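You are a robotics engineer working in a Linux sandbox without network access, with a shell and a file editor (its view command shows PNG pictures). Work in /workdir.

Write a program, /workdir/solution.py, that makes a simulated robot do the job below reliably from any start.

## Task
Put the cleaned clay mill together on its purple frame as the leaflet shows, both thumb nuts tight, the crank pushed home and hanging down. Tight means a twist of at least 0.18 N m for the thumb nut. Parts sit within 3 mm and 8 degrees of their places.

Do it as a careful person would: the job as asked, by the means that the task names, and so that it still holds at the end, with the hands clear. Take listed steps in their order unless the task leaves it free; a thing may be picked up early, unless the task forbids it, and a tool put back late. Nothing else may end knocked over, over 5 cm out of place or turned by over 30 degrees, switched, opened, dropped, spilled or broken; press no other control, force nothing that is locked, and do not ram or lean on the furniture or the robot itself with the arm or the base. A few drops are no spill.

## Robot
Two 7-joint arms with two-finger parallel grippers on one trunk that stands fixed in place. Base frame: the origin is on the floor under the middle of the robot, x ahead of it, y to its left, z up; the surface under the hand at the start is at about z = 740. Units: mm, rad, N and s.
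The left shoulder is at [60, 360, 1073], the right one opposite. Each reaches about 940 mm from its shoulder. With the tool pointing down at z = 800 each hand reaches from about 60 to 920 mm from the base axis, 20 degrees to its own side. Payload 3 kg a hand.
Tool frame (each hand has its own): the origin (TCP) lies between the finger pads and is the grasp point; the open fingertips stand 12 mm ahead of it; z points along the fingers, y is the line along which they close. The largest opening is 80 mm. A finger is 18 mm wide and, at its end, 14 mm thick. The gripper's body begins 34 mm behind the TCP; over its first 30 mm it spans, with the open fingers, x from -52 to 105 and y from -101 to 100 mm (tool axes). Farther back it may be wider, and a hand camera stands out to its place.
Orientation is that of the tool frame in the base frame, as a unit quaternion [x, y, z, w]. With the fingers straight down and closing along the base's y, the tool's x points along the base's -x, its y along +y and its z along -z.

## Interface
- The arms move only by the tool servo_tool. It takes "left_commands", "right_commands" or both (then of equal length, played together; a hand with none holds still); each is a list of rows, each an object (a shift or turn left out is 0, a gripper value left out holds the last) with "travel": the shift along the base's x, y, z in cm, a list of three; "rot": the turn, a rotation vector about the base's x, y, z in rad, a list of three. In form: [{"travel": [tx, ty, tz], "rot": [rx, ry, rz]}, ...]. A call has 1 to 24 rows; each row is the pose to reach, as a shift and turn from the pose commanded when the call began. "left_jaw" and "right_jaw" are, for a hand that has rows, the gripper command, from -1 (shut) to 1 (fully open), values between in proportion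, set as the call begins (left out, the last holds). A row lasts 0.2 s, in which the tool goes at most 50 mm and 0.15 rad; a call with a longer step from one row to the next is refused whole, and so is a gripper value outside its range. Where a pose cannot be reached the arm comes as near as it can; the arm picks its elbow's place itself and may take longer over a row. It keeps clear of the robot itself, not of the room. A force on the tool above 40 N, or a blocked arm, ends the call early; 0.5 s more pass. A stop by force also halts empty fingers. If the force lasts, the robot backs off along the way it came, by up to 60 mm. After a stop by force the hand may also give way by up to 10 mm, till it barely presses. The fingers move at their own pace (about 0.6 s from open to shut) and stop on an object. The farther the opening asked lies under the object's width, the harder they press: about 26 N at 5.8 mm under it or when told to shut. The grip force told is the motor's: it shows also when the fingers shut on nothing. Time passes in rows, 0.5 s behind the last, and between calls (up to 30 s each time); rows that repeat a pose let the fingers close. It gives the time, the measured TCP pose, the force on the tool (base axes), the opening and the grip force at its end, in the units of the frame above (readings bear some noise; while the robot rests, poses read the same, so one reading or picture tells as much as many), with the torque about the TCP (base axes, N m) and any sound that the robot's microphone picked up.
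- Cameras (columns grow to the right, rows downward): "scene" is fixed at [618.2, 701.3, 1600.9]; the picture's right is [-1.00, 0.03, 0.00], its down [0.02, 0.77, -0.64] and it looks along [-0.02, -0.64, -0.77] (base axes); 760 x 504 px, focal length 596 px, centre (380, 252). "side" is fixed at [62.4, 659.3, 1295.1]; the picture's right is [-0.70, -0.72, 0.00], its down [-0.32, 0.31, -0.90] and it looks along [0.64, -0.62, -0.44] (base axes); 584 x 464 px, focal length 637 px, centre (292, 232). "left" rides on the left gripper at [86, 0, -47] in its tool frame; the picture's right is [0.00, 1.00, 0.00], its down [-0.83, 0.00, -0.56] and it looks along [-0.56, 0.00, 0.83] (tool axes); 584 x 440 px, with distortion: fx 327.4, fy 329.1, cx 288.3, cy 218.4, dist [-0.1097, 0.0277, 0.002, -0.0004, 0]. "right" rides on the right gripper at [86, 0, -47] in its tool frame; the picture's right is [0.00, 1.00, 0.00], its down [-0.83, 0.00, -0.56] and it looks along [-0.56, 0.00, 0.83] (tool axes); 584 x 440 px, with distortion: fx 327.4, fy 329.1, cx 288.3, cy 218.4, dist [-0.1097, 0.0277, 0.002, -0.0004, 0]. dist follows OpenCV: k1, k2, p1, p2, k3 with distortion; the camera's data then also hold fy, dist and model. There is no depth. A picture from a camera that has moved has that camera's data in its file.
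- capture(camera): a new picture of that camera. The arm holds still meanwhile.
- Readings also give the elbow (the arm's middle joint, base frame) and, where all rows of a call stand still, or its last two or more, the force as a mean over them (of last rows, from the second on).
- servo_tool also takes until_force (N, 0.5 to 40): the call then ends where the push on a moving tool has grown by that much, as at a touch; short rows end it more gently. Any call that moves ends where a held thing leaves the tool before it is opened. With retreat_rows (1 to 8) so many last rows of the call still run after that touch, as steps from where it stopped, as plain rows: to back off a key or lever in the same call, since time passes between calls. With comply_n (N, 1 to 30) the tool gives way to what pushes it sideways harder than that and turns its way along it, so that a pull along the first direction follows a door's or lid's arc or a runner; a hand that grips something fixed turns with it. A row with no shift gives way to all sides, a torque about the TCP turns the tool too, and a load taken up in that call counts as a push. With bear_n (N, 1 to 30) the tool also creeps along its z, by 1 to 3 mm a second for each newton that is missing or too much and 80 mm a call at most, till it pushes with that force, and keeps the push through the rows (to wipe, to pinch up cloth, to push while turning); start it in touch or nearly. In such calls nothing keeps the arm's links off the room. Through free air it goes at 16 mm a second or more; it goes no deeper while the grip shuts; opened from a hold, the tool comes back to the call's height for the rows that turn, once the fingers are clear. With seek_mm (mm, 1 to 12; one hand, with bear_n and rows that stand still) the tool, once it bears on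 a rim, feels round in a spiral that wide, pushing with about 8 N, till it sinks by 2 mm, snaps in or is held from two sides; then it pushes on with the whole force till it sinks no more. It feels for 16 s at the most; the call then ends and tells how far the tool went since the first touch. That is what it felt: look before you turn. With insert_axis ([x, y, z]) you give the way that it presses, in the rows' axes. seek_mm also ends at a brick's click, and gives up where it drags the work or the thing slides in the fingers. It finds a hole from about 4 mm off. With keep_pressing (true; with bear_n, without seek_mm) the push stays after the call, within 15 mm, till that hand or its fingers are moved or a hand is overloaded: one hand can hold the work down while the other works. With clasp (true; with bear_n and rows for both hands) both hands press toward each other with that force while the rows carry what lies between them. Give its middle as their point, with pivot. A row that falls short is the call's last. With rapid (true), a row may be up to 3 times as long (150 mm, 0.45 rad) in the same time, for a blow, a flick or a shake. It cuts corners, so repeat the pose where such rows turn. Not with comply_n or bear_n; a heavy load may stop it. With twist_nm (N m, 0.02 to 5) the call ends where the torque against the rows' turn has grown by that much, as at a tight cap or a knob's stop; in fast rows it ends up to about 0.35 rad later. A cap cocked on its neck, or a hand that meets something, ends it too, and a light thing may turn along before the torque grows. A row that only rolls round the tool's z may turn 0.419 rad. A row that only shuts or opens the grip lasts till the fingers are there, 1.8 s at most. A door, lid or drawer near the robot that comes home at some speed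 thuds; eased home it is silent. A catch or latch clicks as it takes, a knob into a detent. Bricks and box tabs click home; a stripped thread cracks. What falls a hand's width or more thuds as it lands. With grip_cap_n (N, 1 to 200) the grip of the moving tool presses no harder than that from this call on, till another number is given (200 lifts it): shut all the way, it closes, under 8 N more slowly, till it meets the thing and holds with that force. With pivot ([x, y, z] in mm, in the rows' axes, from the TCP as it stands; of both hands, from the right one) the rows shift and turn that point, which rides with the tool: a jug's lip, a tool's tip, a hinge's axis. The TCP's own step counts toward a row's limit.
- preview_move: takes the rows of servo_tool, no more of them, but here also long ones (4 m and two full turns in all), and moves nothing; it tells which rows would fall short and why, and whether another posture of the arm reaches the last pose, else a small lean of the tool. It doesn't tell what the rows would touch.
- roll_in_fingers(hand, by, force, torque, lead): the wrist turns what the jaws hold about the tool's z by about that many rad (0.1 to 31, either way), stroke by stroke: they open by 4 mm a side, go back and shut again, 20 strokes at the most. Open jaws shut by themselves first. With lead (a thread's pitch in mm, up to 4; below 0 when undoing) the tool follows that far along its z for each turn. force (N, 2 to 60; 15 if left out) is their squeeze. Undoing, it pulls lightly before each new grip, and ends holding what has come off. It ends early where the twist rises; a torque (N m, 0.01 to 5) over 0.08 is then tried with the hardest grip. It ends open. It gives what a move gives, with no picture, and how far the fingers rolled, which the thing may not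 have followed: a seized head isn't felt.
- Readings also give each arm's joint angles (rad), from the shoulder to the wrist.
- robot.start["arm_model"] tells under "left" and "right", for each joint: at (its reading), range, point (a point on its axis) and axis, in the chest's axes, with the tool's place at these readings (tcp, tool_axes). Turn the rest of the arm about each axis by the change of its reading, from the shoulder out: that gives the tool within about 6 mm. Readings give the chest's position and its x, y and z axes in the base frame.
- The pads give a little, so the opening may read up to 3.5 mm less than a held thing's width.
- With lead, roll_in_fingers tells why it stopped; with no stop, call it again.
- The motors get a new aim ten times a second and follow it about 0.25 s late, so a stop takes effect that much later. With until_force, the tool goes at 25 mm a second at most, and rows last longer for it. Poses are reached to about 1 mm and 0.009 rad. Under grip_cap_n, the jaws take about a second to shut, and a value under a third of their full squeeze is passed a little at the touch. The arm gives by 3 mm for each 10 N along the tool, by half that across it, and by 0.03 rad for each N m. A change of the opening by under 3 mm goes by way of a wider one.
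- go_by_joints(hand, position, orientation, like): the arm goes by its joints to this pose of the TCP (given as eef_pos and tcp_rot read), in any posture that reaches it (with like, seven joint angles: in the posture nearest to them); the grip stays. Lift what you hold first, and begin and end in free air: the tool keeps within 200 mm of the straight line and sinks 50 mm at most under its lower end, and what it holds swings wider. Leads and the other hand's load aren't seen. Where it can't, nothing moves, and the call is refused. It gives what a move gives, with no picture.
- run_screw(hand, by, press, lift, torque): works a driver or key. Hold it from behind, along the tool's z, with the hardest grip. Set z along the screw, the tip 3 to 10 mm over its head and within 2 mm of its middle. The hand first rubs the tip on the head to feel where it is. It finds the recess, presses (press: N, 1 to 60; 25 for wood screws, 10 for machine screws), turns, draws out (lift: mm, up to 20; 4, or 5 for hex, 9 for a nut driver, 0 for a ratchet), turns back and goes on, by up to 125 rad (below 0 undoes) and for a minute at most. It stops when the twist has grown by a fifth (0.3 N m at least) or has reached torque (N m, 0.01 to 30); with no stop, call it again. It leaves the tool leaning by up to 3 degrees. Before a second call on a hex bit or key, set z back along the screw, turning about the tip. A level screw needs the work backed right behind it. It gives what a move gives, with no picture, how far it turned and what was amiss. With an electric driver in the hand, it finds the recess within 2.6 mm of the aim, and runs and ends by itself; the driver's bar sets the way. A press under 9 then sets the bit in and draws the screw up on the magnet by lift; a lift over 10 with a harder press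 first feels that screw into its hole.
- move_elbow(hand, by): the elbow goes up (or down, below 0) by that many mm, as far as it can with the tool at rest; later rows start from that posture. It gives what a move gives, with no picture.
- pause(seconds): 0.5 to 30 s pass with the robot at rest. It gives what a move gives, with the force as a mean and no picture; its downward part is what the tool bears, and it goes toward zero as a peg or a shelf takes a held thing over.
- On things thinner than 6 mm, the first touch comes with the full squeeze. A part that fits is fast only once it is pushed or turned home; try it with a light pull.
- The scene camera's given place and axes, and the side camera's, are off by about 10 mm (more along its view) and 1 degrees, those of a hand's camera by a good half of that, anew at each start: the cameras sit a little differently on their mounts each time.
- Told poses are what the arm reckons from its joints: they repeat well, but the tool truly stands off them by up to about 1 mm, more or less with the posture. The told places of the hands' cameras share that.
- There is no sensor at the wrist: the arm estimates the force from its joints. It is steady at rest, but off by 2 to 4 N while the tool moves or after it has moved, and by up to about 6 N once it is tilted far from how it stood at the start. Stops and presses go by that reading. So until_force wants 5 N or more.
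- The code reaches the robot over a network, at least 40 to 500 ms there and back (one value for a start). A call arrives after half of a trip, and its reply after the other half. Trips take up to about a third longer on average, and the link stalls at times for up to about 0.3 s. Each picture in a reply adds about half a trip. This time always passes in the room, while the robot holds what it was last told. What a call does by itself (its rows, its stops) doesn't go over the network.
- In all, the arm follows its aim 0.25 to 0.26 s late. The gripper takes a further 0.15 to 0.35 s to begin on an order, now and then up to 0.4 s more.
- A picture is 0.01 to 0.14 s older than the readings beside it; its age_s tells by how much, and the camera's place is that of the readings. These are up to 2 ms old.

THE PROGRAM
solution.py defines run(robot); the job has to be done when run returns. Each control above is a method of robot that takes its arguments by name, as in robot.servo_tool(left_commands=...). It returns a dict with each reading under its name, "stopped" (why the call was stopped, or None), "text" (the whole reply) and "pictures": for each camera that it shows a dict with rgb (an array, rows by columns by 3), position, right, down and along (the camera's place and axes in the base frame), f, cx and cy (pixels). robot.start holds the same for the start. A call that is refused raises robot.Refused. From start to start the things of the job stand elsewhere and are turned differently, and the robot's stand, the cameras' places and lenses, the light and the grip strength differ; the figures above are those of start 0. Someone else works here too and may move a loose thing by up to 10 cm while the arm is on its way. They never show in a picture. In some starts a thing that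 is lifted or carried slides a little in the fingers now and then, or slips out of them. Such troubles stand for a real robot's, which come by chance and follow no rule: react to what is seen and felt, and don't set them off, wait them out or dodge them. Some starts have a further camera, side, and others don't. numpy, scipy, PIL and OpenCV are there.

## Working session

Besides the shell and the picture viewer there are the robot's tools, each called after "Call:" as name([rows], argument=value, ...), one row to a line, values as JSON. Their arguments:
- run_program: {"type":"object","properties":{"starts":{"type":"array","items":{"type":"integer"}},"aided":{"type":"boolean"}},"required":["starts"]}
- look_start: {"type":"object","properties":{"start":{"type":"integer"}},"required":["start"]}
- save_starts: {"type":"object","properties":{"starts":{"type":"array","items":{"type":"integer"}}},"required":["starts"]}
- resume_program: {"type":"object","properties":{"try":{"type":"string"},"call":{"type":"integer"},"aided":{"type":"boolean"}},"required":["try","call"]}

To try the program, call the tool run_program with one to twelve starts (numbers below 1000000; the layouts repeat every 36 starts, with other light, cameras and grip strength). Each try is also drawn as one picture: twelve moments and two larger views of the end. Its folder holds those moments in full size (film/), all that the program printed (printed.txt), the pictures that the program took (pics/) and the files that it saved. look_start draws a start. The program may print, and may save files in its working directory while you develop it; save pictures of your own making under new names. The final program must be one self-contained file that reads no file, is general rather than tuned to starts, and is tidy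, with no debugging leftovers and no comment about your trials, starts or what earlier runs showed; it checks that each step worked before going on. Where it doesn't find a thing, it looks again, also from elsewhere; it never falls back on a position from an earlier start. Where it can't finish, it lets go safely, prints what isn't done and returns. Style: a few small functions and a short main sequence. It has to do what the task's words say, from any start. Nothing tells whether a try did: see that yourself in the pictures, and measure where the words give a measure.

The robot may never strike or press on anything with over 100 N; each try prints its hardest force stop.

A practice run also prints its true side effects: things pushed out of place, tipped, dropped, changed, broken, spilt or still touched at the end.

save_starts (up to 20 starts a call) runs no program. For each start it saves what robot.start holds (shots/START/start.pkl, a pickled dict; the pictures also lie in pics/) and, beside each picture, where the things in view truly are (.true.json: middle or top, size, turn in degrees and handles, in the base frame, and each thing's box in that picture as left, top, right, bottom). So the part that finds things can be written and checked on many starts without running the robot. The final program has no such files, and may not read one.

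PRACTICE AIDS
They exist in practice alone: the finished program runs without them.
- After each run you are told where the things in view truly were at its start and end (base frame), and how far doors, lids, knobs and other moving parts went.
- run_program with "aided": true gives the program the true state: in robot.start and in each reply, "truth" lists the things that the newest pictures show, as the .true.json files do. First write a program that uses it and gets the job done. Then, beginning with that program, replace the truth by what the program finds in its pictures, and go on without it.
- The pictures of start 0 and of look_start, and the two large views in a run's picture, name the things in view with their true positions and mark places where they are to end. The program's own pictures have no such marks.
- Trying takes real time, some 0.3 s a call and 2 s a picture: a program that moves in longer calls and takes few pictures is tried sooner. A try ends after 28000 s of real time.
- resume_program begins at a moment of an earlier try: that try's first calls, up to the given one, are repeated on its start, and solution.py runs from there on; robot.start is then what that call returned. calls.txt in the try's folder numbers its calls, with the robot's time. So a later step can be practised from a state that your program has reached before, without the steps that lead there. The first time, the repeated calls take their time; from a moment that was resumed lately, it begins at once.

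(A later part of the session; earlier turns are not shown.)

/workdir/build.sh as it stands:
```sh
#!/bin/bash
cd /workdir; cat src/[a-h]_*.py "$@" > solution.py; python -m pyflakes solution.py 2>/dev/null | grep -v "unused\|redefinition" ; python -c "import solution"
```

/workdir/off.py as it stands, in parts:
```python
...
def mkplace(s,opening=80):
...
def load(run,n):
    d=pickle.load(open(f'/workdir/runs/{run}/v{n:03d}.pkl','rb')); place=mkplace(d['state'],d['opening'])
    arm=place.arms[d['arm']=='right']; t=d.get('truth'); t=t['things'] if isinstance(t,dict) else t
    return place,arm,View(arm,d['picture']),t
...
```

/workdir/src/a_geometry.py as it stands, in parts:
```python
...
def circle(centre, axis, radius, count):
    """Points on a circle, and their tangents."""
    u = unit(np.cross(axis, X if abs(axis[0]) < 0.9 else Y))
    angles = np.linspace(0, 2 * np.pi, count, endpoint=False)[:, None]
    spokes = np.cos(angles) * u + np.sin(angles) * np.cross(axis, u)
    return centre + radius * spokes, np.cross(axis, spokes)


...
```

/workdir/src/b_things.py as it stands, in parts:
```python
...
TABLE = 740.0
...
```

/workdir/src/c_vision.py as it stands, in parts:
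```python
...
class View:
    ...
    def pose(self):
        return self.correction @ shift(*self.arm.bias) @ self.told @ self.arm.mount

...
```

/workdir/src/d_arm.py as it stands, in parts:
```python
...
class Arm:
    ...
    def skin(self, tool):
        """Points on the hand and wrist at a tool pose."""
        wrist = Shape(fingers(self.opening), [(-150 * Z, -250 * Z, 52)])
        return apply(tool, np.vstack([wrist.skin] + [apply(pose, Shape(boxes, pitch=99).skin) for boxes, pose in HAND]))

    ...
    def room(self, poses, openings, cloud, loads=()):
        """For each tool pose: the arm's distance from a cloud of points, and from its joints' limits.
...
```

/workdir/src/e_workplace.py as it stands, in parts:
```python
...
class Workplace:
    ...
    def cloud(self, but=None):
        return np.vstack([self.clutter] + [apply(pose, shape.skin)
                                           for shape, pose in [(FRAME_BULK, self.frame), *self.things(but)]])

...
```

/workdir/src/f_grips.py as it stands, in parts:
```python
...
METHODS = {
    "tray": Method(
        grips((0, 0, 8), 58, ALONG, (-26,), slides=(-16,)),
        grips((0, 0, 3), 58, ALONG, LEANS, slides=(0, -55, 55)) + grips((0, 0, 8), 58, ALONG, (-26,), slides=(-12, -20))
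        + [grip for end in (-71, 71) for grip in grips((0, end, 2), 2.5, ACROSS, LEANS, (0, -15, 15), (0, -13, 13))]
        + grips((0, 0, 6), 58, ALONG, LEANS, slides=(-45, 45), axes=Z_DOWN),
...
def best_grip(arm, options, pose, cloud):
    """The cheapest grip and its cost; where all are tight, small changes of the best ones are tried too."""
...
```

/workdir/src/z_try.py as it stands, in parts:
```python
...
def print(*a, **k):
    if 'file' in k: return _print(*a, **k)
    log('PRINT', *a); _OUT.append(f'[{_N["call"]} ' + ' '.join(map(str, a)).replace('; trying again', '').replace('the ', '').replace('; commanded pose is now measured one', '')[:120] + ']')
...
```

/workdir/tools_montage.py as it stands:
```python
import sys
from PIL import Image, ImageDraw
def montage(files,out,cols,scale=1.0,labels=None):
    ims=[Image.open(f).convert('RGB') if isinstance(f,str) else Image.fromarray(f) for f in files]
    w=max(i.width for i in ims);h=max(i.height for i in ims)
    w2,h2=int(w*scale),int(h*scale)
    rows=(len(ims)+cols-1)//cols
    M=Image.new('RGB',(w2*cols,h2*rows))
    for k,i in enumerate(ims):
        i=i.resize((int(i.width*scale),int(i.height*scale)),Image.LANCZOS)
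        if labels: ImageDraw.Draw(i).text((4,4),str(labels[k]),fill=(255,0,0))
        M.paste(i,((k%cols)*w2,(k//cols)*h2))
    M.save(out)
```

Call:
run_program(starts=[3,6,7,16,19,23,25,27], aided=true)

```text
start 3: the program ran to its end; ended at 1088 s after 386 calls; force stops 0; side effects: none; picture: runs/017_start3/film.png
truly, at the start (base frame, mm): steel roller middle [675.0, 341.0, 763.0], turned -145.0 degrees; scraper plate middle [591.0, 282.0, 771.0], turned -55.0 degrees; bearing cover middle [782.0, -137.0, 745.0], turned 172.0 degrees; steel roller middle [722.0, 374.0, 763.0], turned 35.0 degrees; scraper plate middle [628.0, 308.0, 771.0], turned -55.0 degrees; bearing cover middle [573.0, 9.0, 745.0], turned 22.0 degrees; catch tray middle [914.0, -160.0, 749.0], turned 177.0 degrees; crank handle middle [599.0, -127.0, 749.0], turned -95.0 degrees; thumb nut middle [482.0, 90.0, 748.0], turned 53.0 degrees; thumb nut middle [449.0, -53.0, 748.0], turned -66.0 degrees; black daisy bead middle [625.0, -317.0, 759.0], turned 127.0 degrees; pink round bead middle [685.0, -294.0, 756.0], turned -159.0 degrees; yellow drum bead middle [685.0, -340.0, 757.0], turned 164.0 degrees; bead board middle [655.0, -340.0, 748.0], turned -90.0 degrees; silver end cap middle [625.0, -363.0, 756.0], turned 90.0 degrees; pen blank middle [795.0, -305.0, 822.0], turned -90.0 degrees
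truly, at the end (base frame, mm): steel roller middle [692.0, 100.0, 831.0], turned 180.0 degrees; scraper plate middle [663.0, 99.0, 823.0], turned -90.0 degrees; bearing cover middle [705.0, 188.0, 851.0], turned 90.0 degrees; steel roller middle [719.0, 100.0, 831.0], turned 0.0 degrees; scraper plate middle [747.0, 99.0, 823.0], turned -90.0 degrees; bearing cover middle [704.0, 12.0, 851.0], turned 90.0 degrees; catch tray middle [706.0, 99.0, 755.0], turned -90.0 degrees; crank handle middle [690.0, -12.0, 800.0], turned -91.0 degrees; thumb nut middle [705.0, 12.0, 864.0], turned -53.0 degrees; thumb nut middle [705.0, 188.0, 864.0], turned 14.0 degrees; silver end cap middle [625.0, -363.0, 756.0], turned 90.0 degrees; black daisy bead middle [625.0, -317.0, 759.0], turned 127.0 degrees; purple round bead middle [685.0, -386.0, 757.0], turned 90.0 degrees; bead board middle [655.0, -340.0, 748.0], turned -90.0 degrees; drying rest middle [657.0, 328.0, 750.0], turned -55.0 degrees; yellow drum bead middle [685.0, -340.0, 757.0], turned 164.0 degrees
tra rol rol scr scr [183 right arm was stopped on its way: out of reach] cov cov nut nut cra cpu 63 rss 281

start 6: the program ran to its end; ended at 1191 s after 411 calls; force stops 0; side effects: none; picture: runs/017_start6/film.png
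truly, at the start (base frame, mm): steel roller middle [611.0, 258.0, 763.0], turned -158.0 degrees; scraper plate middle [515.0, 220.0, 771.0], turned -68.0 degrees; bearing cover middle [805.0, -86.0, 745.0], turned -177.0 degrees; steel roller middle [664.0, 279.0, 763.0], turned 22.0 degrees; scraper plate middle [557.0, 237.0, 771.0], turned -68.0 degrees; bearing cover middle [718.0, -210.0, 745.0], turned 58.0 degrees; catch tray middle [831.0, -301.0, 749.0], turned -1.0 degrees; crank handle middle [532.0, -242.0, 749.0], turned -111.0 degrees; thumb nut middle [617.0, -167.0, 748.0], turned -130.0 degrees; thumb nut middle [478.0, -28.0, 748.0], turned 140.0 degrees; black daisy bead middle [625.0, -417.0, 759.0], turned 127.0 degrees; drying rest middle [590.0, 250.0, 750.0], turned -68.0 degrees; pink round bead middle [685.0, -394.0, 756.0], turned -159.0 degrees; pen blank middle [795.0, -405.0, 822.0], turned -90.0 degrees; yellow drum bead middle [685.0, -440.0, 757.0], turned 164.0 degrees; silver end cap middle [625.0, -463.0, 756.0], turned 90.0 degrees
truly, at the end (base frame, mm): steel roller middle [719.0, 0.0, 831.0], turned 0.0 degrees; scraper plate middle [747.0, 0.0, 823.0], turned -90.0 degrees; bearing cover middle [706.0, 88.0, 851.0], turned 90.0 degrees; steel roller middle [691.0, 0.0, 831.0], turned 0.0 degrees; scraper plate middle [663.0, 1.0, 823.0], turned -90.0 degrees; bearing cover middle [705.0, -88.0, 851.0], turned -90.0 degrees; catch tray middle [705.0, -1.0, 755.0], turned 90.0 degrees; crank handle middle [690.0, -112.0, 800.0], turned -91.0 degrees; thumb nut middle [705.0, -88.0, 864.0], turned 135.0 degrees; thumb nut middle [705.0, 88.0, 864.0], turned -172.0 degrees; silver end cap middle [625.0, -463.0, 756.0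], turned 90.0 degrees; black daisy bead middle [625.0, -417.0, 759.0], turned 127.0 degrees; bead board middle [655.0, -440.0, 748.0], turned -90.0 degrees; purple round bead middle [685.0, -486.0, 757.0], turned 90.0 degrees; yellow drum bead middle [685.0, -440.0, 757.0], turned 164.0 degrees; pink round bead middle [685.0, -394.0, 756.0], turned -159.0 degrees
[60 tray did not go in] tra [92 cover was not between fingers] rol rol scr scr cov cov nut nut cra cpu 94 rss 285

start 7: the program ran to its end; ended at 291 s after 114 calls; force stops 6, the hardest at 40 N; side effects: none; picture: runs/017_start7/film.png
truly, at the start (base frame, mm): steel roller middle [755.0, 225.0, 763.0], turned 165.0 degrees; scraper plate middle [656.0, 253.0, 771.0], turned -105.0 degrees; bearing cover middle [856.0, -37.0, 745.0], turned -168.0 degrees; steel roller middle [810.0, 210.0, 763.0], turned -15.0 degrees; scraper plate middle [699.0, 241.0, 771.0], turned -105.0 degrees; bearing cover middle [831.0, -274.0, 745.0], turned -58.0 degrees; catch tray middle [818.0, -184.0, 749.0], turned 2.0 degrees; crank handle middle [597.0, -118.0, 749.0], turned -68.0 degrees; thumb nut middle [545.0, 238.0, 748.0], turned -32.0 degrees; thumb nut middle [444.0, -139.0, 748.0], turned -158.0 degrees; black daisy bead middle [675.0, -417.0, 759.0], turned 127.0 degrees; pink round bead middle [735.0, -394.0, 756.0], turned -159.0 degrees; silver end cap middle [675.0, -463.0, 756.0], turned 90.0 degrees; yellow drum bead middle [735.0, -440.0, 757.0], turned 164.0 degrees; pen blank middle [845.0, -405.0, 822.0], turned -90.0 degrees; bead board middle [705.0, -440.0, 748.0], turned -90.0 degrees
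truly, at the end (base frame, mm): steel roller middle [755.0, 225.0, 763.0], turned 165.0 degrees; scraper plate middle [656.0, 253.0, 771.0], turned -105.0 degrees; bearing cover middle [856.0, -37.0, 745.0], turned -168.0 degrees; steel roller middle [810.0, 210.0, 763.0], turned -15.0 degrees; scraper plate middle [699.0, 241.0, 771.0], turned -105.0 degrees; bearing cover middle [831.0, -274.0, 745.0], turned -58.0 degrees; catch tray middle [491.0, 15.0, 749.0], turned 131.0 degrees; crank handle middle [597.0, -118.0, 749.0], turned -68.0 degrees; thumb nut middle [545.0, 238.0, 748.0], turned -32.0 degrees; thumb nut middle [444.0, -139.0, 748.0], turned -158.0 degrees; silver end cap middle [675.0, -463.0, 756.0], turned 90.0 degrees; black daisy bead middle [675.0, -417.0, 759.0], turned 127.0 degrees; bead board middle [705.0, -440.0, 748.0], turned -90.0 degrees; purple round bead middle [735.0, -486.0, 757.0], turned 90.0 degrees; yellow drum bead middle [735.0, -440.0, 757.0], turned 164.0 degrees
[39 tray was not between fingers] [64 hands could not meet to pass tray] [72 hands could not meet to pass tray] [80 hands could not meet to pass tray] [88 hands could not meet to pass tray] [96 hands could not meet to pass tray] [104 hands could not meet to pass tray] [106 giving up: too many mishaps in one step. Not in place: tray, cover, cover, roller, roller, crank, scraper, scraper, nut,] cpu 42 rss 286

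start 16: the program ran to its end; ended at 158 s after 57 calls; force stops 0; side effects: none; picture: runs/017_start16/film.png
truly, at the start (base frame, mm): steel roller middle [703.0, 154.0, 763.0], turned 160.0 degrees; scraper plate middle [606.0, 189.0, 771.0], turned -110.0 degrees; bearing cover middle [396.0, -268.0, 745.0], turned -69.0 degrees; steel roller middle [757.0, 135.0, 763.0], turned -20.0 degrees; scraper plate middle [649.0, 173.0, 771.0], turned -110.0 degrees; bearing cover middle [780.0, -310.0, 745.0], turned 30.0 degrees; catch tray middle [944.0, -308.0, 749.0], turned 154.0 degrees; crank handle middle [621.0, -287.0, 749.0], turned -75.0 degrees; thumb nut middle [577.0, -55.0, 748.0], turned 77.0 degrees; thumb nut middle [587.0, -392.0, 748.0], turned 162.0 degrees; drying rest middle [682.0, 161.0, 750.0], turned -110.0 degrees
truly, at the end (base frame, mm): steel roller middle [703.0, 154.0, 763.0], turned 160.0 degrees; scraper plate middle [606.0, 189.0, 771.0], turned -110.0 degrees; bearing cover middle [396.0, -268.0, 745.0], turned -69.0 degrees; steel roller middle [757.0, 135.0, 763.0], turned -20.0 degrees; scraper plate middle [649.0, 173.0, 771.0], turned -110.0 degrees; bearing cover middle [780.0, -310.0, 745.0], turned 30.0 degrees; catch tray middle [944.0, -308.0, 749.0], turned 154.0 degrees; crank handle middle [621.0, -287.0, 749.0], turned -75.0 degrees; thumb nut middle [577.0, -55.0, 748.0], turned 77.0 degrees; thumb nut middle [587.0, -392.0, 748.0], turned 162.0 degrees; black daisy bead middle [625.0, -517.0, 759.0], turned 127.0 degrees; silver end cap middle [625.0, -563.0, 756.0], turned 90.0 degrees; bead board middle [655.0, -540.0, 748.0], turned -90.0 degrees; pink round bead middle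 [685.0, -494.0, 756.0], turned -159.0 degrees; yellow drum bead middle [685.0, -540.0, 757.0], turned 164.0 degrees; purple round bead middle [685.0, -586.0, 757.0], turned 90.0 degrees
[32 tray lies where no hand can get at it] [36 tray lies where no hand can get at it] [40 tray lies where no hand can get at it] [44 tray lies where no hand can get at it] [48 tray lies where no hand can get at it] [52 tray lies where no hand can get at it] [56 tray lies where no hand can get at it] [56 giving up: too many mishaps in one step. Not in place: tray, cover, cover, roller, roller, crank, scraper, scraper, nut,] cpu 60 rss 284

start 19: the program ran to its end; ended at 1021 s after 347 calls; force stops 0; side effects: none; picture: runs/017_start19/film.png
truly, at the start (base frame, mm): steel roller middle [714.0, 229.0, 763.0], turned -180.0 degrees; scraper plate middle [611.0, 229.0, 771.0], turned -90.0 degrees; bearing cover middle [779.0, -251.0, 745.0], turned 52.0 degrees; steel roller middle [771.0, 230.0, 763.0], turned 0.0 degrees; scraper plate middle [656.0, 229.0, 771.0], turned -90.0 degrees; bearing cover middle [561.0, 12.0, 745.0], turned -113.0 degrees; catch tray middle [528.0, -132.0, 749.0], turned -170.0 degrees; crank handle middle [542.0, -252.0, 749.0], turned -104.0 degrees; thumb nut middle [485.0, 97.0, 748.0], turned -52.0 degrees; thumb nut middle [799.0, 51.0, 748.0], turned -131.0 degrees; drying rest middle [691.0, 229.0, 750.0], turned -90.0 degrees; black daisy bead middle [625.0, -417.0, 759.0], turned 127.0 degrees; pink round bead middle [685.0, -394.0, 756.0], turned -159.0 degrees; silver end cap middle [625.0, -463.0, 756.0], turned 90.0 degrees; bead board middle [655.0, -440.0, 748.0], turned -90.0 degrees; yellow drum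 bead middle [685.0, -440.0, 757.0], turned 164.0 degrees
truly, at the end (base frame, mm): steel roller middle [692.0, -1.0, 831.0], turned 0.0 degrees; scraper plate middle [663.0, 0.0, 823.0], turned -90.0 degrees; bearing cover middle [705.0, -88.0, 851.0], turned -90.0 degrees; steel roller middle [718.0, 0.0, 831.0], turned 0.0 degrees; scraper plate middle [747.0, -1.0, 823.0], turned -90.0 degrees; bearing cover middle [705.0, 87.0, 851.0], turned -90.0 degrees; catch tray middle [705.0, 0.0, 755.0], turned 90.0 degrees; crank handle middle [690.0, -112.0, 800.0], turned -91.0 degrees; thumb nut middle [705.0, -88.0, 864.0], turned 80.0 degrees; thumb nut middle [705.0, 88.0, 864.0], turned -8.0 degrees; silver end cap middle [625.0, -463.0, 756.0], turned 90.0 degrees; black daisy bead middle [625.0, -417.0, 759.0], turned 127.0 degrees; bead board middle [655.0, -440.0, 748.0], turned -90.0 degrees; purple round bead middle [685.0, -486.0, 757.0], turned 90.0 degrees; yellow drum bead middle [685.0, -440.0, 757.0], turned 164.0 degrees; pink round bead middle [685.0, -394.0, 756.0], turned -159.0 degrees
tra rol rol scr [160 scraper did not go in] scr cov cov nut nut cra cpu 70 rss 281

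start 23: the program ran to its end; ended at 257 s after 80 calls; force stops 0; side effects: none; picture: runs/017_start23/film.png
truly, at the start (base frame, mm): steel roller middle [727.0, 231.0, 763.0], turned -177.0 degrees; scraper plate middle [624.0, 226.0, 771.0], turned -87.0 degrees; bearing cover middle [793.0, -93.0, 745.0], turned 13.0 degrees; steel roller middle [784.0, 233.0, 763.0], turned 3.0 degrees; scraper plate middle [669.0, 228.0, 771.0], turned -87.0 degrees; bearing cover middle [758.0, -242.0, 745.0], turned 134.0 degrees; catch tray middle [880.0, -264.0, 749.0], turned -84.0 degrees; crank handle middle [499.0, -107.0, 749.0], turned -99.0 degrees; thumb nut middle [807.0, 103.0, 748.0], turned 142.0 degrees; thumb nut middle [546.0, 101.0, 748.0], turned -165.0 degrees; pink round bead middle [685.0, -394.0, 756.0], turned -159.0 degrees; black daisy bead middle [625.0, -417.0, 759.0], turned 127.0 degrees; drying rest middle [705.0, 230.0, 750.0], turned -87.0 degrees; pen blank middle [795.0, -405.0, 822.0], turned -90.0 degrees; yellow drum bead middle [685.0, -440.0, 757.0], turned 164.0 degrees; bead board middle [655.0, -440.0, 748.0], turned -90.0 degrees
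truly, at the end (base frame, mm): steel roller middle [727.0, 231.0, 763.0], turned -177.0 degrees; scraper plate middle [624.0, 226.0, 771.0], turned -87.0 degrees; bearing cover middle [793.0, -93.0, 745.0], turned 13.0 degrees; steel roller middle [784.0, 233.0, 763.0], turned 3.0 degrees; scraper plate middle [669.0, 228.0, 771.0], turned -87.0 degrees; bearing cover middle [758.0, -242.0, 745.0], turned 134.0 degrees; catch tray middle [880.0, -264.0, 749.0], turned -84.0 degrees; crank handle middle [499.0, -107.0, 749.0], turned -99.0 degrees; thumb nut middle [807.0, 103.0, 748.0], turned 142.0 degrees; thumb nut middle [546.0, 101.0, 748.0], turned -165.0 degrees; silver end cap middle [625.0, -463.0, 756.0], turned 90.0 degrees; black daisy bead middle [625.0, -417.0, 759.0], turned 127.0 degrees; bead board middle [655.0, -440.0, 748.0], turned -90.0 degrees; purple round bead middle [685.0, -486.0, 757.0], turned 90.0 degrees; yellow drum bead middle [685.0, -440.0, 757.0], turned 164.0 degrees; pink round bead middle [685.0, -394.0, 756.0], turned -159.0 degrees
[32 tray lies where no hand can get at it] [39 tray lies where no hand can get at it] [47 tray lies where no hand can get at it] [55 tray lies where no hand can get at it] [63 tray lies where no hand can get at it] [71 tray lies where no hand can get at it] [79 tray lies where no hand can get at it] [79 giving up: too many mishaps in one step. Not in place: tray, cover, cover, roller, roller, crank, scraper, scraper, nut,] cpu 83 rss 280

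start 25: the program ran to its end; ended at 295 s after 123 calls; force stops 0; side effects: none; picture: runs/017_start25/film.png
truly, at the start (base frame, mm): steel roller middle [727.0, 271.0, 763.0], turned 176.0 degrees; scraper plate middle [624.0, 278.0, 771.0], turned -94.0 degrees; bearing cover middle [576.0, -76.0, 745.0], turned 140.0 degrees; steel roller middle [783.0, 267.0, 763.0], turned -4.0 degrees; scraper plate middle [669.0, 275.0, 771.0], turned -94.0 degrees; bearing cover middle [717.0, -196.0, 745.0], turned 71.0 degrees; catch tray middle [927.0, -181.0, 749.0], turned -61.0 degrees; crank handle middle [639.0, -298.0, 749.0], turned -73.0 degrees; thumb nut middle [595.0, 69.0, 748.0], turned 152.0 degrees; thumb nut middle [511.0, 83.0, 748.0], turned 77.0 degrees; drying rest middle [704.0, 273.0, 750.0], turned -94.0 degrees; pink round bead middle [685.0, -394.0, 756.0], turned -159.0 degrees; pen blank middle [795.0, -405.0, 822.0], turned -90.0 degrees; black daisy bead middle [625.0, -417.0, 759.0], turned 127.0 degrees; leaflet middle [935.0, 139.0, 873.0], turned -88.0 degrees; yellow drum bead middle [685.0, -440.0, 757.0], turned 164.0 degrees
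truly, at the end (base frame, mm): steel roller middle [727.0, 271.0, 763.0], turned 176.0 degrees; scraper plate middle [624.0, 278.0, 771.0], turned -94.0 degrees; bearing cover middle [576.0, -76.0, 745.0], turned 140.0 degrees; steel roller middle [783.0, 267.0, 763.0], turned -4.0 degrees; scraper plate middle [669.0, 275.0, 771.0], turned -94.0 degrees; bearing cover middle [717.0, -196.0, 745.0], turned 71.0 degrees; catch tray middle [927.0, -181.0, 749.0], turned -61.0 degrees; crank handle middle [639.0, -298.0, 749.0], turned -73.0 degrees; thumb nut middle [595.0, 69.0, 748.0], turned 152.0 degrees; thumb nut middle [511.0, 83.0, 748.0], turned 77.0 degrees; silver end cap middle [625.0, -463.0, 756.0], turned 90.0 degrees; black daisy bead middle [625.0, -417.0, 759.0], turned 127.0 degrees; bead board middle [655.0, -440.0, 748.0], turned -90.0 degrees; purple round bead middle [685.0, -486.0, 757.0], turned 90.0 degrees; yellow drum bead middle [685.0, -440.0, 757.0], turned 164.0 degrees; pink round bead middle [685.0, -394.0, 756.0], turned -159.0 degrees
[32 tray lies where no hand can get at it] [44 tray lies where no hand can get at it] [58 tray lies where no hand can get at it] [75 tray lies where no hand can get at it] [90 tray lies where no hand can get at it] [105 tray lies where no hand can get at it] [121 tray lies where no hand can get at it] [121 giving up: too many mishaps in one step. Not in place: tray, cover, cover, roller, roller, crank, scraper, scraper, nut,] cpu 96 rss 284

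start 27: the program ran to its end; ended at 1185 s after 467 calls; force stops 0; side effects: none; picture: runs/017_start27/film.png
truly, at the start (base frame, mm): steel roller middle [612.0, 264.0, 763.0], turned -165.0 degrees; scraper plate middle [513.0, 237.0, 771.0], turned -75.0 degrees; bearing cover middle [863.0, -149.0, 745.0], turned 132.0 degrees; steel roller middle [667.0, 278.0, 763.0], turned 15.0 degrees; scraper plate middle [556.0, 249.0, 771.0], turned -75.0 degrees; bearing cover middle [668.0, -297.0, 745.0], turned 4.0 degrees; catch tray middle [813.0, -269.0, 749.0], turned 151.0 degrees; crank handle middle [540.0, -141.0, 749.0], turned -70.0 degrees; thumb nut middle [602.0, -245.0, 748.0], turned -16.0 degrees; thumb nut middle [755.0, 122.0, 748.0], turned 58.0 degrees; black daisy bead middle [625.0, -417.0, 759.0], turned 127.0 degrees; pink round bead middle [685.0, -394.0, 756.0], turned -159.0 degrees; yellow drum bead middle [685.0, -440.0, 757.0], turned 164.0 degrees; silver end cap middle [625.0, -463.0, 756.0], turned 90.0 degrees; pen blank middle [795.0, -405.0, 822.0], turned -90.0 degrees; bead board middle [655.0, -440.0, 748.0], turned -90.0 degrees
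truly, at the end (base frame, mm): steel roller middle [691.0, 0.0, 831.0], turned -180.0 degrees; scraper plate middle [747.0, 0.0, 823.0], turned -90.0 degrees; bearing cover middle [704.0, -88.0, 851.0], turned 90.0 degrees; steel roller middle [719.0, -1.0, 831.0], turned 180.0 degrees; scraper plate middle [663.0, -1.0, 823.0], turned -90.0 degrees; bearing cover middle [705.0, 88.0, 851.0], turned 90.0 degrees; catch tray middle [705.0, 0.0, 755.0], turned -90.0 degrees; crank handle middle [690.0, -112.0, 800.0], turned -90.0 degrees; thumb nut middle [705.0, 88.0, 864.0], turned -169.0 degrees; thumb nut middle [705.0, -88.0, 864.0], turned -117.0 degrees; silver end cap middle [625.0, -463.0, 756.0], turned 90.0 degrees; black daisy bead middle [625.0, -417.0, 759.0], turned 127.0 degrees; bead board middle [655.0, -440.0, 748.0], turned -90.0 degrees; purple round bead middle [685.0, -486.0, 757.0], turned 90.0 degrees; yellow drum bead middle [685.0, -440.0, 757.0], turned 164.0 degrees; pink round bead middle [685.0, -394.0, 756.0], turned -159.0 degrees
tra rol [94 roller did not go in] [106 roller did not go in] rol scr scr cov cov nut nut cra cpu 68 rss 282
```

```bash
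cd /workdir && ./build.sh && cat >> off.py <<'EOF'
def ck(run,name='0'): return mkplace(pickle.load(open(f'/workdir/runs/{run}/c_{name}.pkl','rb'))[1])
def full(run,n):
    place,arm,v,t=load(run,n); place.clutter=ck(run).clutter; return place,arm,v,t
def top(place,tools=(),scale=.6):
    im=np.full((int(850*scale),int(1250*scale),3),255,np.uint8)
    def put(P,col):
        for p in P[np.argsort(P[:,2])]:
            h=np.clip((p[2]-TABLE)/170,0,1); cv2.circle(im,(int((560-p[1])*scale),int((1120-p[0])*scale)),1,tuple(int(c*h+210*(1-h)*(c>0)+150*(1-h)*(c==0)) for c in col),-1)
    put(place.clutter,(255,0,0)); put(place.cloud()[len(place.clutter):],(0,0,255))
    for arm,T in tools: put(arm.skin(T),(0,160,0))
    return im
EOF
cat > tmp/x.py <<'EOF'
from off import *
ims=[]
for i in (7,16,23,25):
    place=ck(f'017_start{i}'); part=place.parts[0]; m=METHODS['tray']; arm=place.arms[1]
    g,c=best_grip(arm,m.fetching+m.fitting,part.pose,place.cloud())
    g2,c2=best_grip(arm,m.fetching+m.fitting,part.pose,place.cloud()[len(place.clutter):])
    print(i,c,g.width,c2,g2.width,arm.room([part.pose@g.pose],g.opening,place.cloud()))
    arm.readings['right_opening']=g2.opening
    ims.append(top(place,[(arm,part.pose@g2.pose)]))
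montage(ims,'tmp/a.png',2,1)
EOF
python - < tmp/x.py; ./lg.sh 017_start7 33 66
```

```text
7 2.2640412929608202 58 2.2640412929608202 58 (array([6.]), array([0.5]))
16 58.21018733896137 2.5 58.21018733896137 2.5 (array([-2.9]), array([0.5]))
23 58.17341622587888 2.5 58.17341622587888 2.5 (array([-3.2]), array([0.5]))
25 58.71417214334929 2.5 58.71417214334929 2.5 (array([-3.3]), array([0.4]))
#33 t93 r 24r [449.2 286.6 -239.9] {jaw: 0.73} -> [848.8 -183.2 810.1] o 69.0 0.1
#34 t94 r 2r [0. 0. 0.] {jaw: 0.73} -> [848.8 -183.5 810.6] o 69.0 0.0
 v35 TRAY sup 0.66 moved [1.19 0.53 0.01] [0. 0. 0.14] at [818.67 -184.01 748.96]
#36 t96 r 2r [4.4 0.8 -9.6] -> [853.0 -183.2 800.7] o 69.0 0.1
#37 t99 r 11r [14.2 0.8 -42.8] {uf: 8.0} -> [866.2 -182.1 762.6] o 69.0 0.0 {stopped: " 11 (right hand): touch
#38 t101 r 5r [0. 0. 0.] {jaw: 0.73} -> [866.3 -182.1 762.7] o 69.0 0.0
#39 t103 r 5r [-15.9 -0.5 47.4] -> [849.6 -182.8 810.0] o 69.0 0.0
PRINT the tray was not between the fingers; trying again
#40 t105 r 6r [0. 0. 170.] -> [850.0 -182.7 980.8] o 69.0 0.0
===== lost40 call 40 cpu 30
#41 t111 r 24r [-67.7 46.5 25.3] {jaw: 1.0} -> [782.6 -136.1 1005.7] o 80.0 0.0
#42 t115 r 14r [-36.9 25.4 13.8] {jaw: 1.0} -> [745.7 -110.3 1019.6] o 80.0 0.1
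#44 t117 r move_elbow {hand: right by: 100} -> [745.8 -110.8 1019.5] o 80.0 0.1 {right OOR: row 1}
#45 t120 r 12r [-27.1 -100. -0.1] {jaw: 1.0} -> [719.0 -211.0 1019.0] o 80.0 0.2
#47 t124 r 13r [81.9 -75.1 0.1] {jaw: 1.0} -> [800.7 -285.3 1019.4] o 80.0 0.3
#49 t128 r 14r [48.8 80.2 -16.4] {jaw: 1.0} -> [849.6 -205.7 1002.7] o 80.0 0.1
FIND tray [43 46 48 50] rating 0.77 [817.93 -184.52 749.57 129.07 -123.65 2.15]
#51 t137 r 10r [-1.9 24.5 -188.7] {jaw: 0.73} -> [847.9 -181.1 814.4] o 69.0 0.1
 v52 TRAY sup 0.54 moved [0.69 1.83 0.01] [0. 0. 0.11] at [818.62 -182.69 749.58]
#53 t139 r 2r [3.2 1.7 -9.7] -> [850.0 -179.0 804.2] o 69.0 0.0
#54 t141 r 10r [12. -1. -43.3] {uf: 8.0} -> [862.4 -180.3 761.6] o 69.0 0.1
#55 t144 r 5r [0. 0. 0.] {jaw: -1.0} -> [862.3 -180.2 761.6] o 57.0 44.0
#56 t146 r 5r [0. 0. 30.] -> [862.2 -180.0 790.7] o 57.0 44.0
 v57 TRUE tray in tool [-1.5 0.7 0.7] 3.0 0 [769.0 787.0]
 v57 TRAY sup 0.81 moved [-0.08 -0.32 -0.01] [-0.01 -0.01 0.01] at [818.01 -182.76 779.19]
#58 t149 l 5r [0. 0. 0.] {jaw: 0.73} -> [400.1 469.7 1049.9] o 69.0 0.0
#59 t155 r 24r [-121.2 48. 140.] -> [741.7 -132.0 931.1] o 57.0 44.4
#60 t161 r 24r [-163.9 64.9 0.] -> [578.0 -67.9 931.9] o 57.0 44.1
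#61 t164 r 11r [-57. 22.6 -35.7] -> [520.1 -45.0 895.3] o 57.0 44.4
 v62 TRUE tray in tool [-0.9 0.5 1.1] 96.0 69 [777.0 921.0]
 v62 TRAY sup 0.92 moved [0.37 -1.36 0.64] [0.08 -0.4 0.2] at [520.24 -51.52 850.67]
#63 t166 r 2r [0.4 1.5 -0.7] -> [521.1 -43.7 895.5] o 57.0 44.0
#64 t170 l 20r [110.6 -457.6 -213.7] -> [503.0 65.7 841.5] o 69.0 0.1 {stopped: 19 (left hand): the force on the tool passed its limit at 40 N stops so far: 1 the hardest at 40 N}
PRINT the hands could not meet to pass the tray; trying again
#65 t172 l 5r [0. 0. 138.5] -> [502.4 66.1 980.6] o 69.0 0.0 {stops so far: 1 the hardest at 40 N}
#66 t174 r 2r [0. 0. 20.] -> [521.2 -43.5 914.9] o 57.0 43.9 {stops so far: 1 the hardest at 40 N}
```

View /workdir/tmp/a.png

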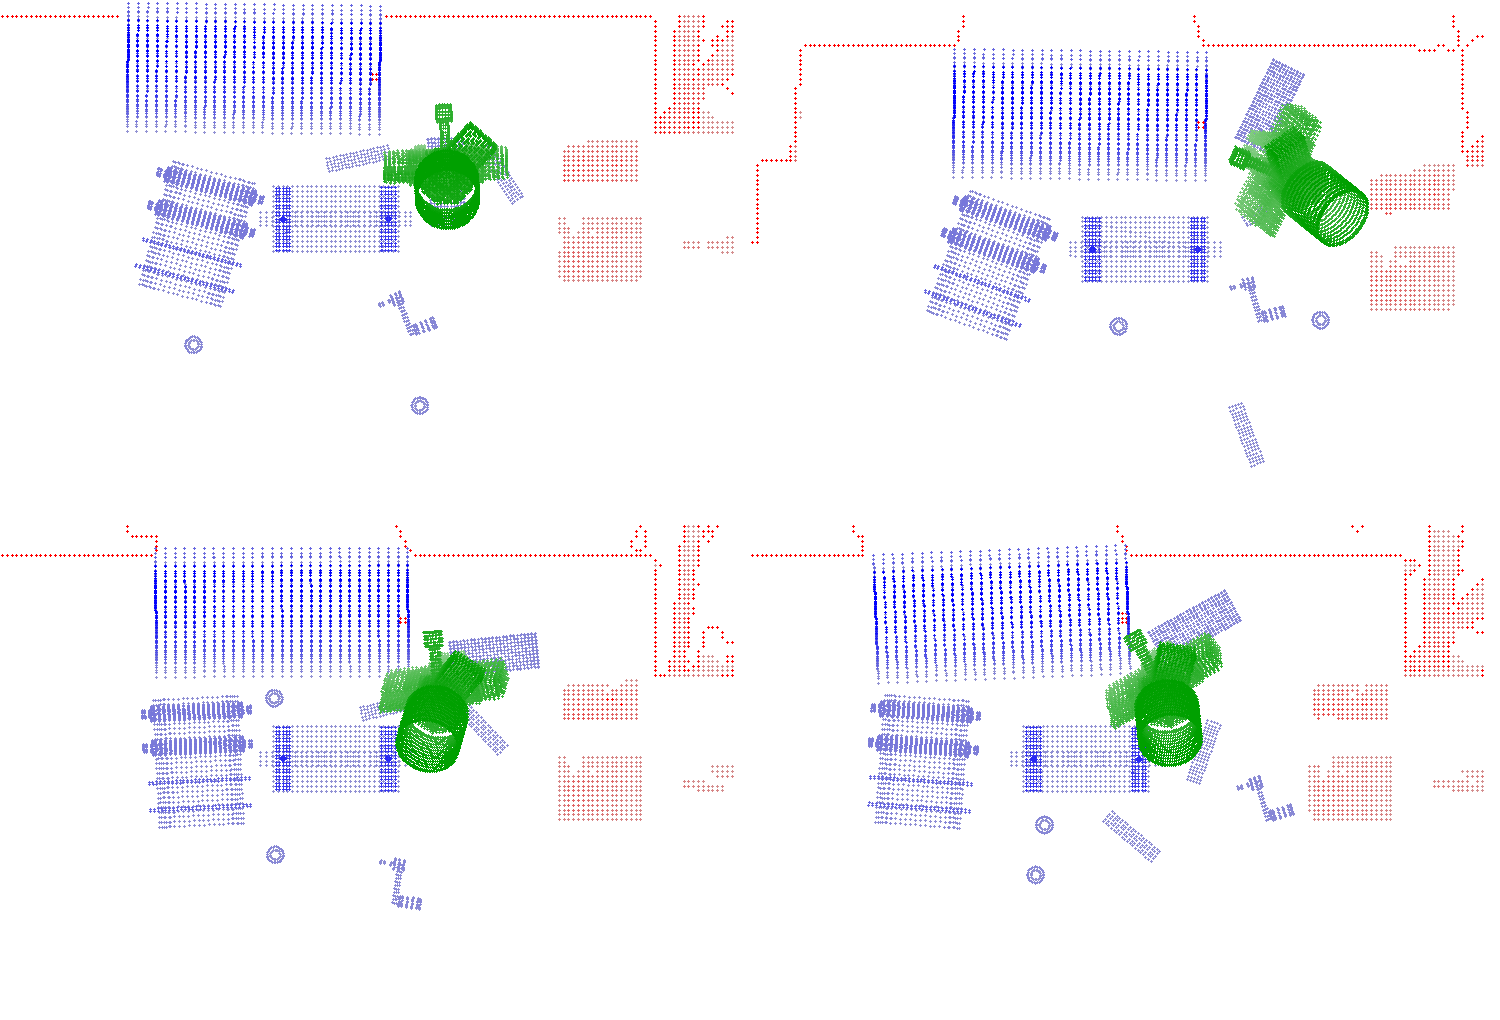

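```bash
cd /workdir && grep "^#37 " runs/017_start7/log.txt | cut -c1-500; ./lg.sh 017_start3 182 186; ./lg.sh 017_start6 50 70;  ./lg.sh 017_start19 146 160; ./lg.sh 017_start27 84 118; python show.py 017_start7 35 52 57 c=3 s=0.8
```

```text
#37 t99 r 11r [ 14.2   0.8 -42.8] {'until_force': 8.0} -> [866.2, -182.1, 762.6] F [0.8, 0.1, -3.3] M [0.02, -0.23, -0.14] o 69.0 0.0 {'stopped': "stopped in row 11 (right hand): the force on the tool changed by as much as was asked; the commanded pose now lies on the row's line, as far along as the tool got"}
#182 t419 r 24r [-29.8 -6.6 62.2] {jaw: 1.0} -> [669.5 181.9 976.2] o 79.4 0.1
#183 t421 r 8r [-8.1 -1.8 17.] {jaw: 1.0} -> [664.4 179.7 985.3] o 79.4 0.1 {right OOR: row 4 (row 4: the arm is stretched; short by 3.0 mm and 0.105 rad)}
PRINT the right arm was stopped on its way: out of reach; trying again
#184 t428 r 21r [-264.4 -649.7 64.7] -> [400.0 -470.8 1049.8] o 79.4 0.1
#185 t432 l 14r [299.1 -282.7 -134.1] {jaw: -0.18} -> [699.2 187.3 915.6] o 32.7 0.1
 v186 COVER sup 0.92 moved [-1.05 0.65 -0.01] [0. 0. 0.5] at [705.23 188. 851.42]
#50 t130 r 5r [0. 0. 30.] -> [416.5 -138.7 793.0] o 57.3 20.6
 v51 TRUE tray in tool [0.1 -0.2 -0.3] 0.0 0 [770.0 788.0]
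 v51 TRAY sup 0.94 moved [-0.29 0.28 0.7] [0.06 0.04 0.15] at [430.52 -138.4 779.58]
#52 t136 r 24r [288.6 152.4 105.] -> [705.0 14.3 898.7] o 57.3 21.3
#53 t138 r 4r [0. 0. -75.2] -> [704.9 13.9 823.4] o 57.3 21.3
 v54 TRUE tray in tool [-2.2 0.3 3.4] -90.0 5 [790.0 820.0]
 v54 TRAY sup 0.96 moved [-0.12 -1.64 -2.26] [-3.03 0.04 -0.16] at [704.76 -0.71 805.55]
#55 t140 r 3r [0.2 2.2 -10.8] -> [705.2 15.9 812.6] o 57.3 21.1
 v56 TRUE tray in tool [-1.4 -0.2 3.5] -90.0 1 [786.0 806.0]
 v56 TRAY sup 0.93 moved [0.08 -2.95 2.45] [-8.4 -0.01 0.01] at [705.22 -1.18 795.97]
#57 t142 r 2r [0. 0.7 0.1] -> [704.5 16.6 812.7] o 57.3 20.9
#58 t147 r 22r [0. -0. -7.5] {uf: 14} -> [705.1 16.7 804.6] o 57.3 20.7
#59 t150 r 12r [0. -0. -32.5] {uf: 8} -> [705.2 17.4 785.0] o 57.3 21.2 {stopped: " 10 (right hand): touch
#60 t152 r 6r [-0.2 -0.7 27.5] -> [704.9 16.1 812.3] o 57.3 21.1
PRINT the tray did not go in; trying again
#61 t153 r 2r [0. 0. 20.] -> [704.7 16.0 832.4] o 57.3 20.9
#62 t158 r 21r [-275.1 -139.6 -31.2] -> [429.5 -123.9 801.1] o 57.3 21.3
#63 t162 r 11r [0.1 0.2 -35.] {uf: 8.0} -> [430.1 -123.5 766.7] o 57.3 21.3
#64 t164 r 5r [0. 0. 0.] {jaw: 0.7} -> [430.1 -123.5 766.7] o 68.2 0.1
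#65 t166 r 6r [0. -2.8 52.5] -> [429.0 -126.2 818.6] o 68.2 0.1
#66 t172 r 24r [0.3 -3.1 -4.2] {jaw: 0.73} -> [429.9 -129.4 814.6] o 68.2 0.1
#67 t175 r 11r [0.1 -1.3 -1.7] {jaw: 0.73} -> [430.5 -130.3 813.2] o 68.2 0.0
 v68 TRAY sup 0.72 moved [-0. -0.11 0.02] [0. -0. -0.01] at [430. -140.11 749.02]
#69 t176 r 2r [-0.1 -4.5 -9.1] -> [429.7 -134.8 803.9] o 68.2 0.1
#70 t179 r 11r [0.1 -19.7 -40.5] {uf: 8.0} -> [429.6 -154.8 763.5] o 68.2 0.1
#146 t333 l 4r [-1.1 0.6 -12.8] -> [662.0 -0.3 889.2] o 3.2 37.2
 v147 TRUE scraper in tool [0.1 0.8 -0.4] -89.0 1 [848.0 895.0]
#149 t336 l 2r [0.2 -0.7 0.2] -> [662.1 -0.3 889.1] o 3.2 36.8
 v150 TRUE scraper in tool [0.1 0.7 -0.5] -89.0 1 [848.0 895.0]
#152 t338 l 2r [1. 0. 0.] -> [663.1 -0.7 889.4] o 3.2 36.7
 v153 TRUE scraper in tool [0.3 0.8 -0.2] -89.0 1 [848.0 896.0]
#155 t341 l 2r [-0.6 -0.1 -0.1] -> [663.0 -0.6 889.2] o 3.2 37.3
#156 t346 l 22r [-0. -0. -7.5] {uf: 14} -> [662.9 -1.1 885.5] F [-2.2 1.9 7.2] o 3.2 36.9
 v157 TRUE scraper in tool [0.1 1. -0.1] -89.0 1 [844.0 891.0]
#159 t350 l 11r [-0. -0. -27.5] {uf: 8} -> [663.3 1.3 857.4] F [1.9 3.4 7.6] o 3.5 36.9
#160 t353 l 7r [0. 0. 35.] -> [661.9 -1.0 888.8] o 3.5 36.7
PRINT the scraper did not go in; trying again
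#84 t189 l 5r [0. 0. 30.] -> [613.0 268.4 795.2] o 24.4 24.6
 v85 TRUE roller in tool [0.4 0.3 -0.4] 16.0 90 [779.0 805.0]
 v85 ROLLER sup 0.62 moved [0.17 0.14 -0.34] [-0.01 -0. 0.16] at [613.87 264.9 791.19]
#86 t194 l 19r [76.2 -263.9 74.6] -> [689.1 3.7 870.6] o 24.4 24.9
 v87 TRUE roller in tool [0.3 -0.8 -0.5] 0.0 90 [850.0 886.0]
 v87 ROLLER sup 0.71 moved [-0.14 0.47 0.27] [-0.09 0. 0.26] at [690.03 0.59 869.12]
#88 t196 l 4r [1.6 -0.5 -13.6] -> [690.6 3.1 856.9] o 24.4 24.4
 v89 TRUE roller in tool [0.9 0.1 -0.5] 0.0 90 [837.0 873.0]
 v89 ROLLER sup 0.80 moved [0.15 0.23 0.13] [-0.18 0. 0.05] at [691.94 -0.07 855.6]
#90 t198 l 2r [-0.4 0. -0.2] -> [690.5 3.2 856.9] o 24.4 24.9
#91 t203 l 22r [0. 0. -7.5] {uf: 14} -> [690.0 4.0 849.3] o 24.4 25.1
 v92 TRUE roller in tool [0. -0.5 -0.6] 0.0 90 [829.0 865.0]
 v92 ROLLER sup 0.78 moved [0.28 0.43 0.02] [-0.09 0. 0.09] at [691.64 0.9 847.95]
#93 t205 l 5r [0. 0. -9.5] {uf: 8} -> [689.6 3.6 847.9] o 24.4 25.2 {stopped: " 3 (left hand): touch
#94 t206 l 3r [0.5 -0.1 8.7] -> [689.9 3.7 856.5] o 24.4 24.5
PRINT the roller did not go in; trying again
#95 t207 l 2r [0. 0. 20.] -> [690.2 3.7 876.8] o 24.4 25.2
#96 t209 l 4r [-1.2 0. -6.5] -> [689.2 3.4 869.8] o 24.4 25.3
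 v97 TRUE roller in tool [0.6 0.4 -0.3] 0.0 90 [850.0 885.0]
 v97 ROLLER sup 0.69 moved [-0.16 0.45 0.28] [0.11 -0. 0.23] at [690.3 0.53 868.75]
#98 t211 l 4r [1.4 -0.4 -13.8] -> [690.6 3.1 856.3] o 24.4 25.0
 v99 TRUE roller in tool [0.9 -0.2 -0.3] 0.0 90 [836.0 872.0]
 v99 ROLLER sup 0.81 moved [0.15 0.16 0.13] [0.03 -0. -0.01] at [692.2 -0.14 855.23]
#100 t212 l 2r [-0.5 0.4 0.] -> [690.7 3.3 856.4] o 24.4 24.7
 v101 TRUE roller in tool [0.7 -0.3 -0.3] 0.0 90 [837.0 872.0]
 v101 ROLLER sup 0.81 moved [0.15 0.09 0.15] [-0.02 0. -0.05] at [692.15 -0.07 855.3]
#102 t214 l 2r [0.2 0.1 0.] -> [690.7 3.3 856.4] o 24.4 24.3
#103 t219 l 22r [0. 0. -7.5] {uf: 14} -> [690.2 3.3 849.0] o 24.4 25.3
 v104 TRUE roller in tool [0.7 -0.4 -0.9] 0.0 90 [829.0 865.0]
 v104 ROLLER sup 0.81 moved [0.28 0.98 -0.02] [0.09 -0. -0.05] at [692.25 0.91 847.73]
#105 t222 l 5r [0. 0. -9.5] {uf: 8} -> [689.6 3.4 844.5] o 24.4 24.6 {stopped: " 4 (left hand): touch
#106 t223 l 3r [0.3 0.3 11.9] -> [691.0 4.1 856.2] o 24.4 24.8
PRINT the roller did not go in; trying again
#107 t224 l 2r [0. 0. 20.] -> [690.1 3.7 876.2] o 24.4 24.7
#108 t226 l 4r [-1.3 -0.7 -6.1] -> [689.6 3.1 870.8] o 24.4 24.8
 v109 TRUE roller in tool [0.9 0.2 -0.6] 0.0 90 [851.0 886.0]
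 v109 ROLLER sup 0.67 moved [0.16 0.24 0.06] [0.1 0. -0.06] at [691. 0.09 869.65]
#110 t228 l 4r [1. 0.3 -13.9] -> [690.2 3.4 856.2] o 24.4 25.4
 v111 TRUE roller in tool [0.6 -0.5 -0.8] 0.0 90 [837.0 872.0]
 v111 ROLLER sup 0.79 moved [0.14 0.89 0.14] [0.02 0. -0.15] at [691.62 0.97 855.03]
#112 t230 l 2r [-0. -0.6 0.] -> [690.7 2.5 856.8] o 24.4 24.6
#113 t234 l 22r [0. 0. -7.5] {uf: 14} -> [690.0 2.5 849.2] o 24.4 24.8
 v114 TRUE roller in tool [0.5 -0.4 -0.6] 0.0 90 [829.0 865.0]
 v114 ROLLER sup 0.79 moved [0.26 0.01 0.] [-0.02 0. -0.24] at [692.06 -0.85 847.92]
#115 t237 l 5r [0. 0. -9.5] {uf: 8} -> [689.6 2.7 839.0] o 24.4 25.0
#116 t239 l 5r [0. 0. 0.] {jaw: -0.2} -> [690.3 3.2 838.7] o 33.2 1.4
#117 t241 l 6r [-6.1 -0. 50.1] -> [684.4 3.1 889.1] o 32.4 0.0
#118 t243 l move_elbow {hand: left by: 100} -> [684.7 2.9 889.5] o 32.4 0.1 {left OOR: row 1}
```

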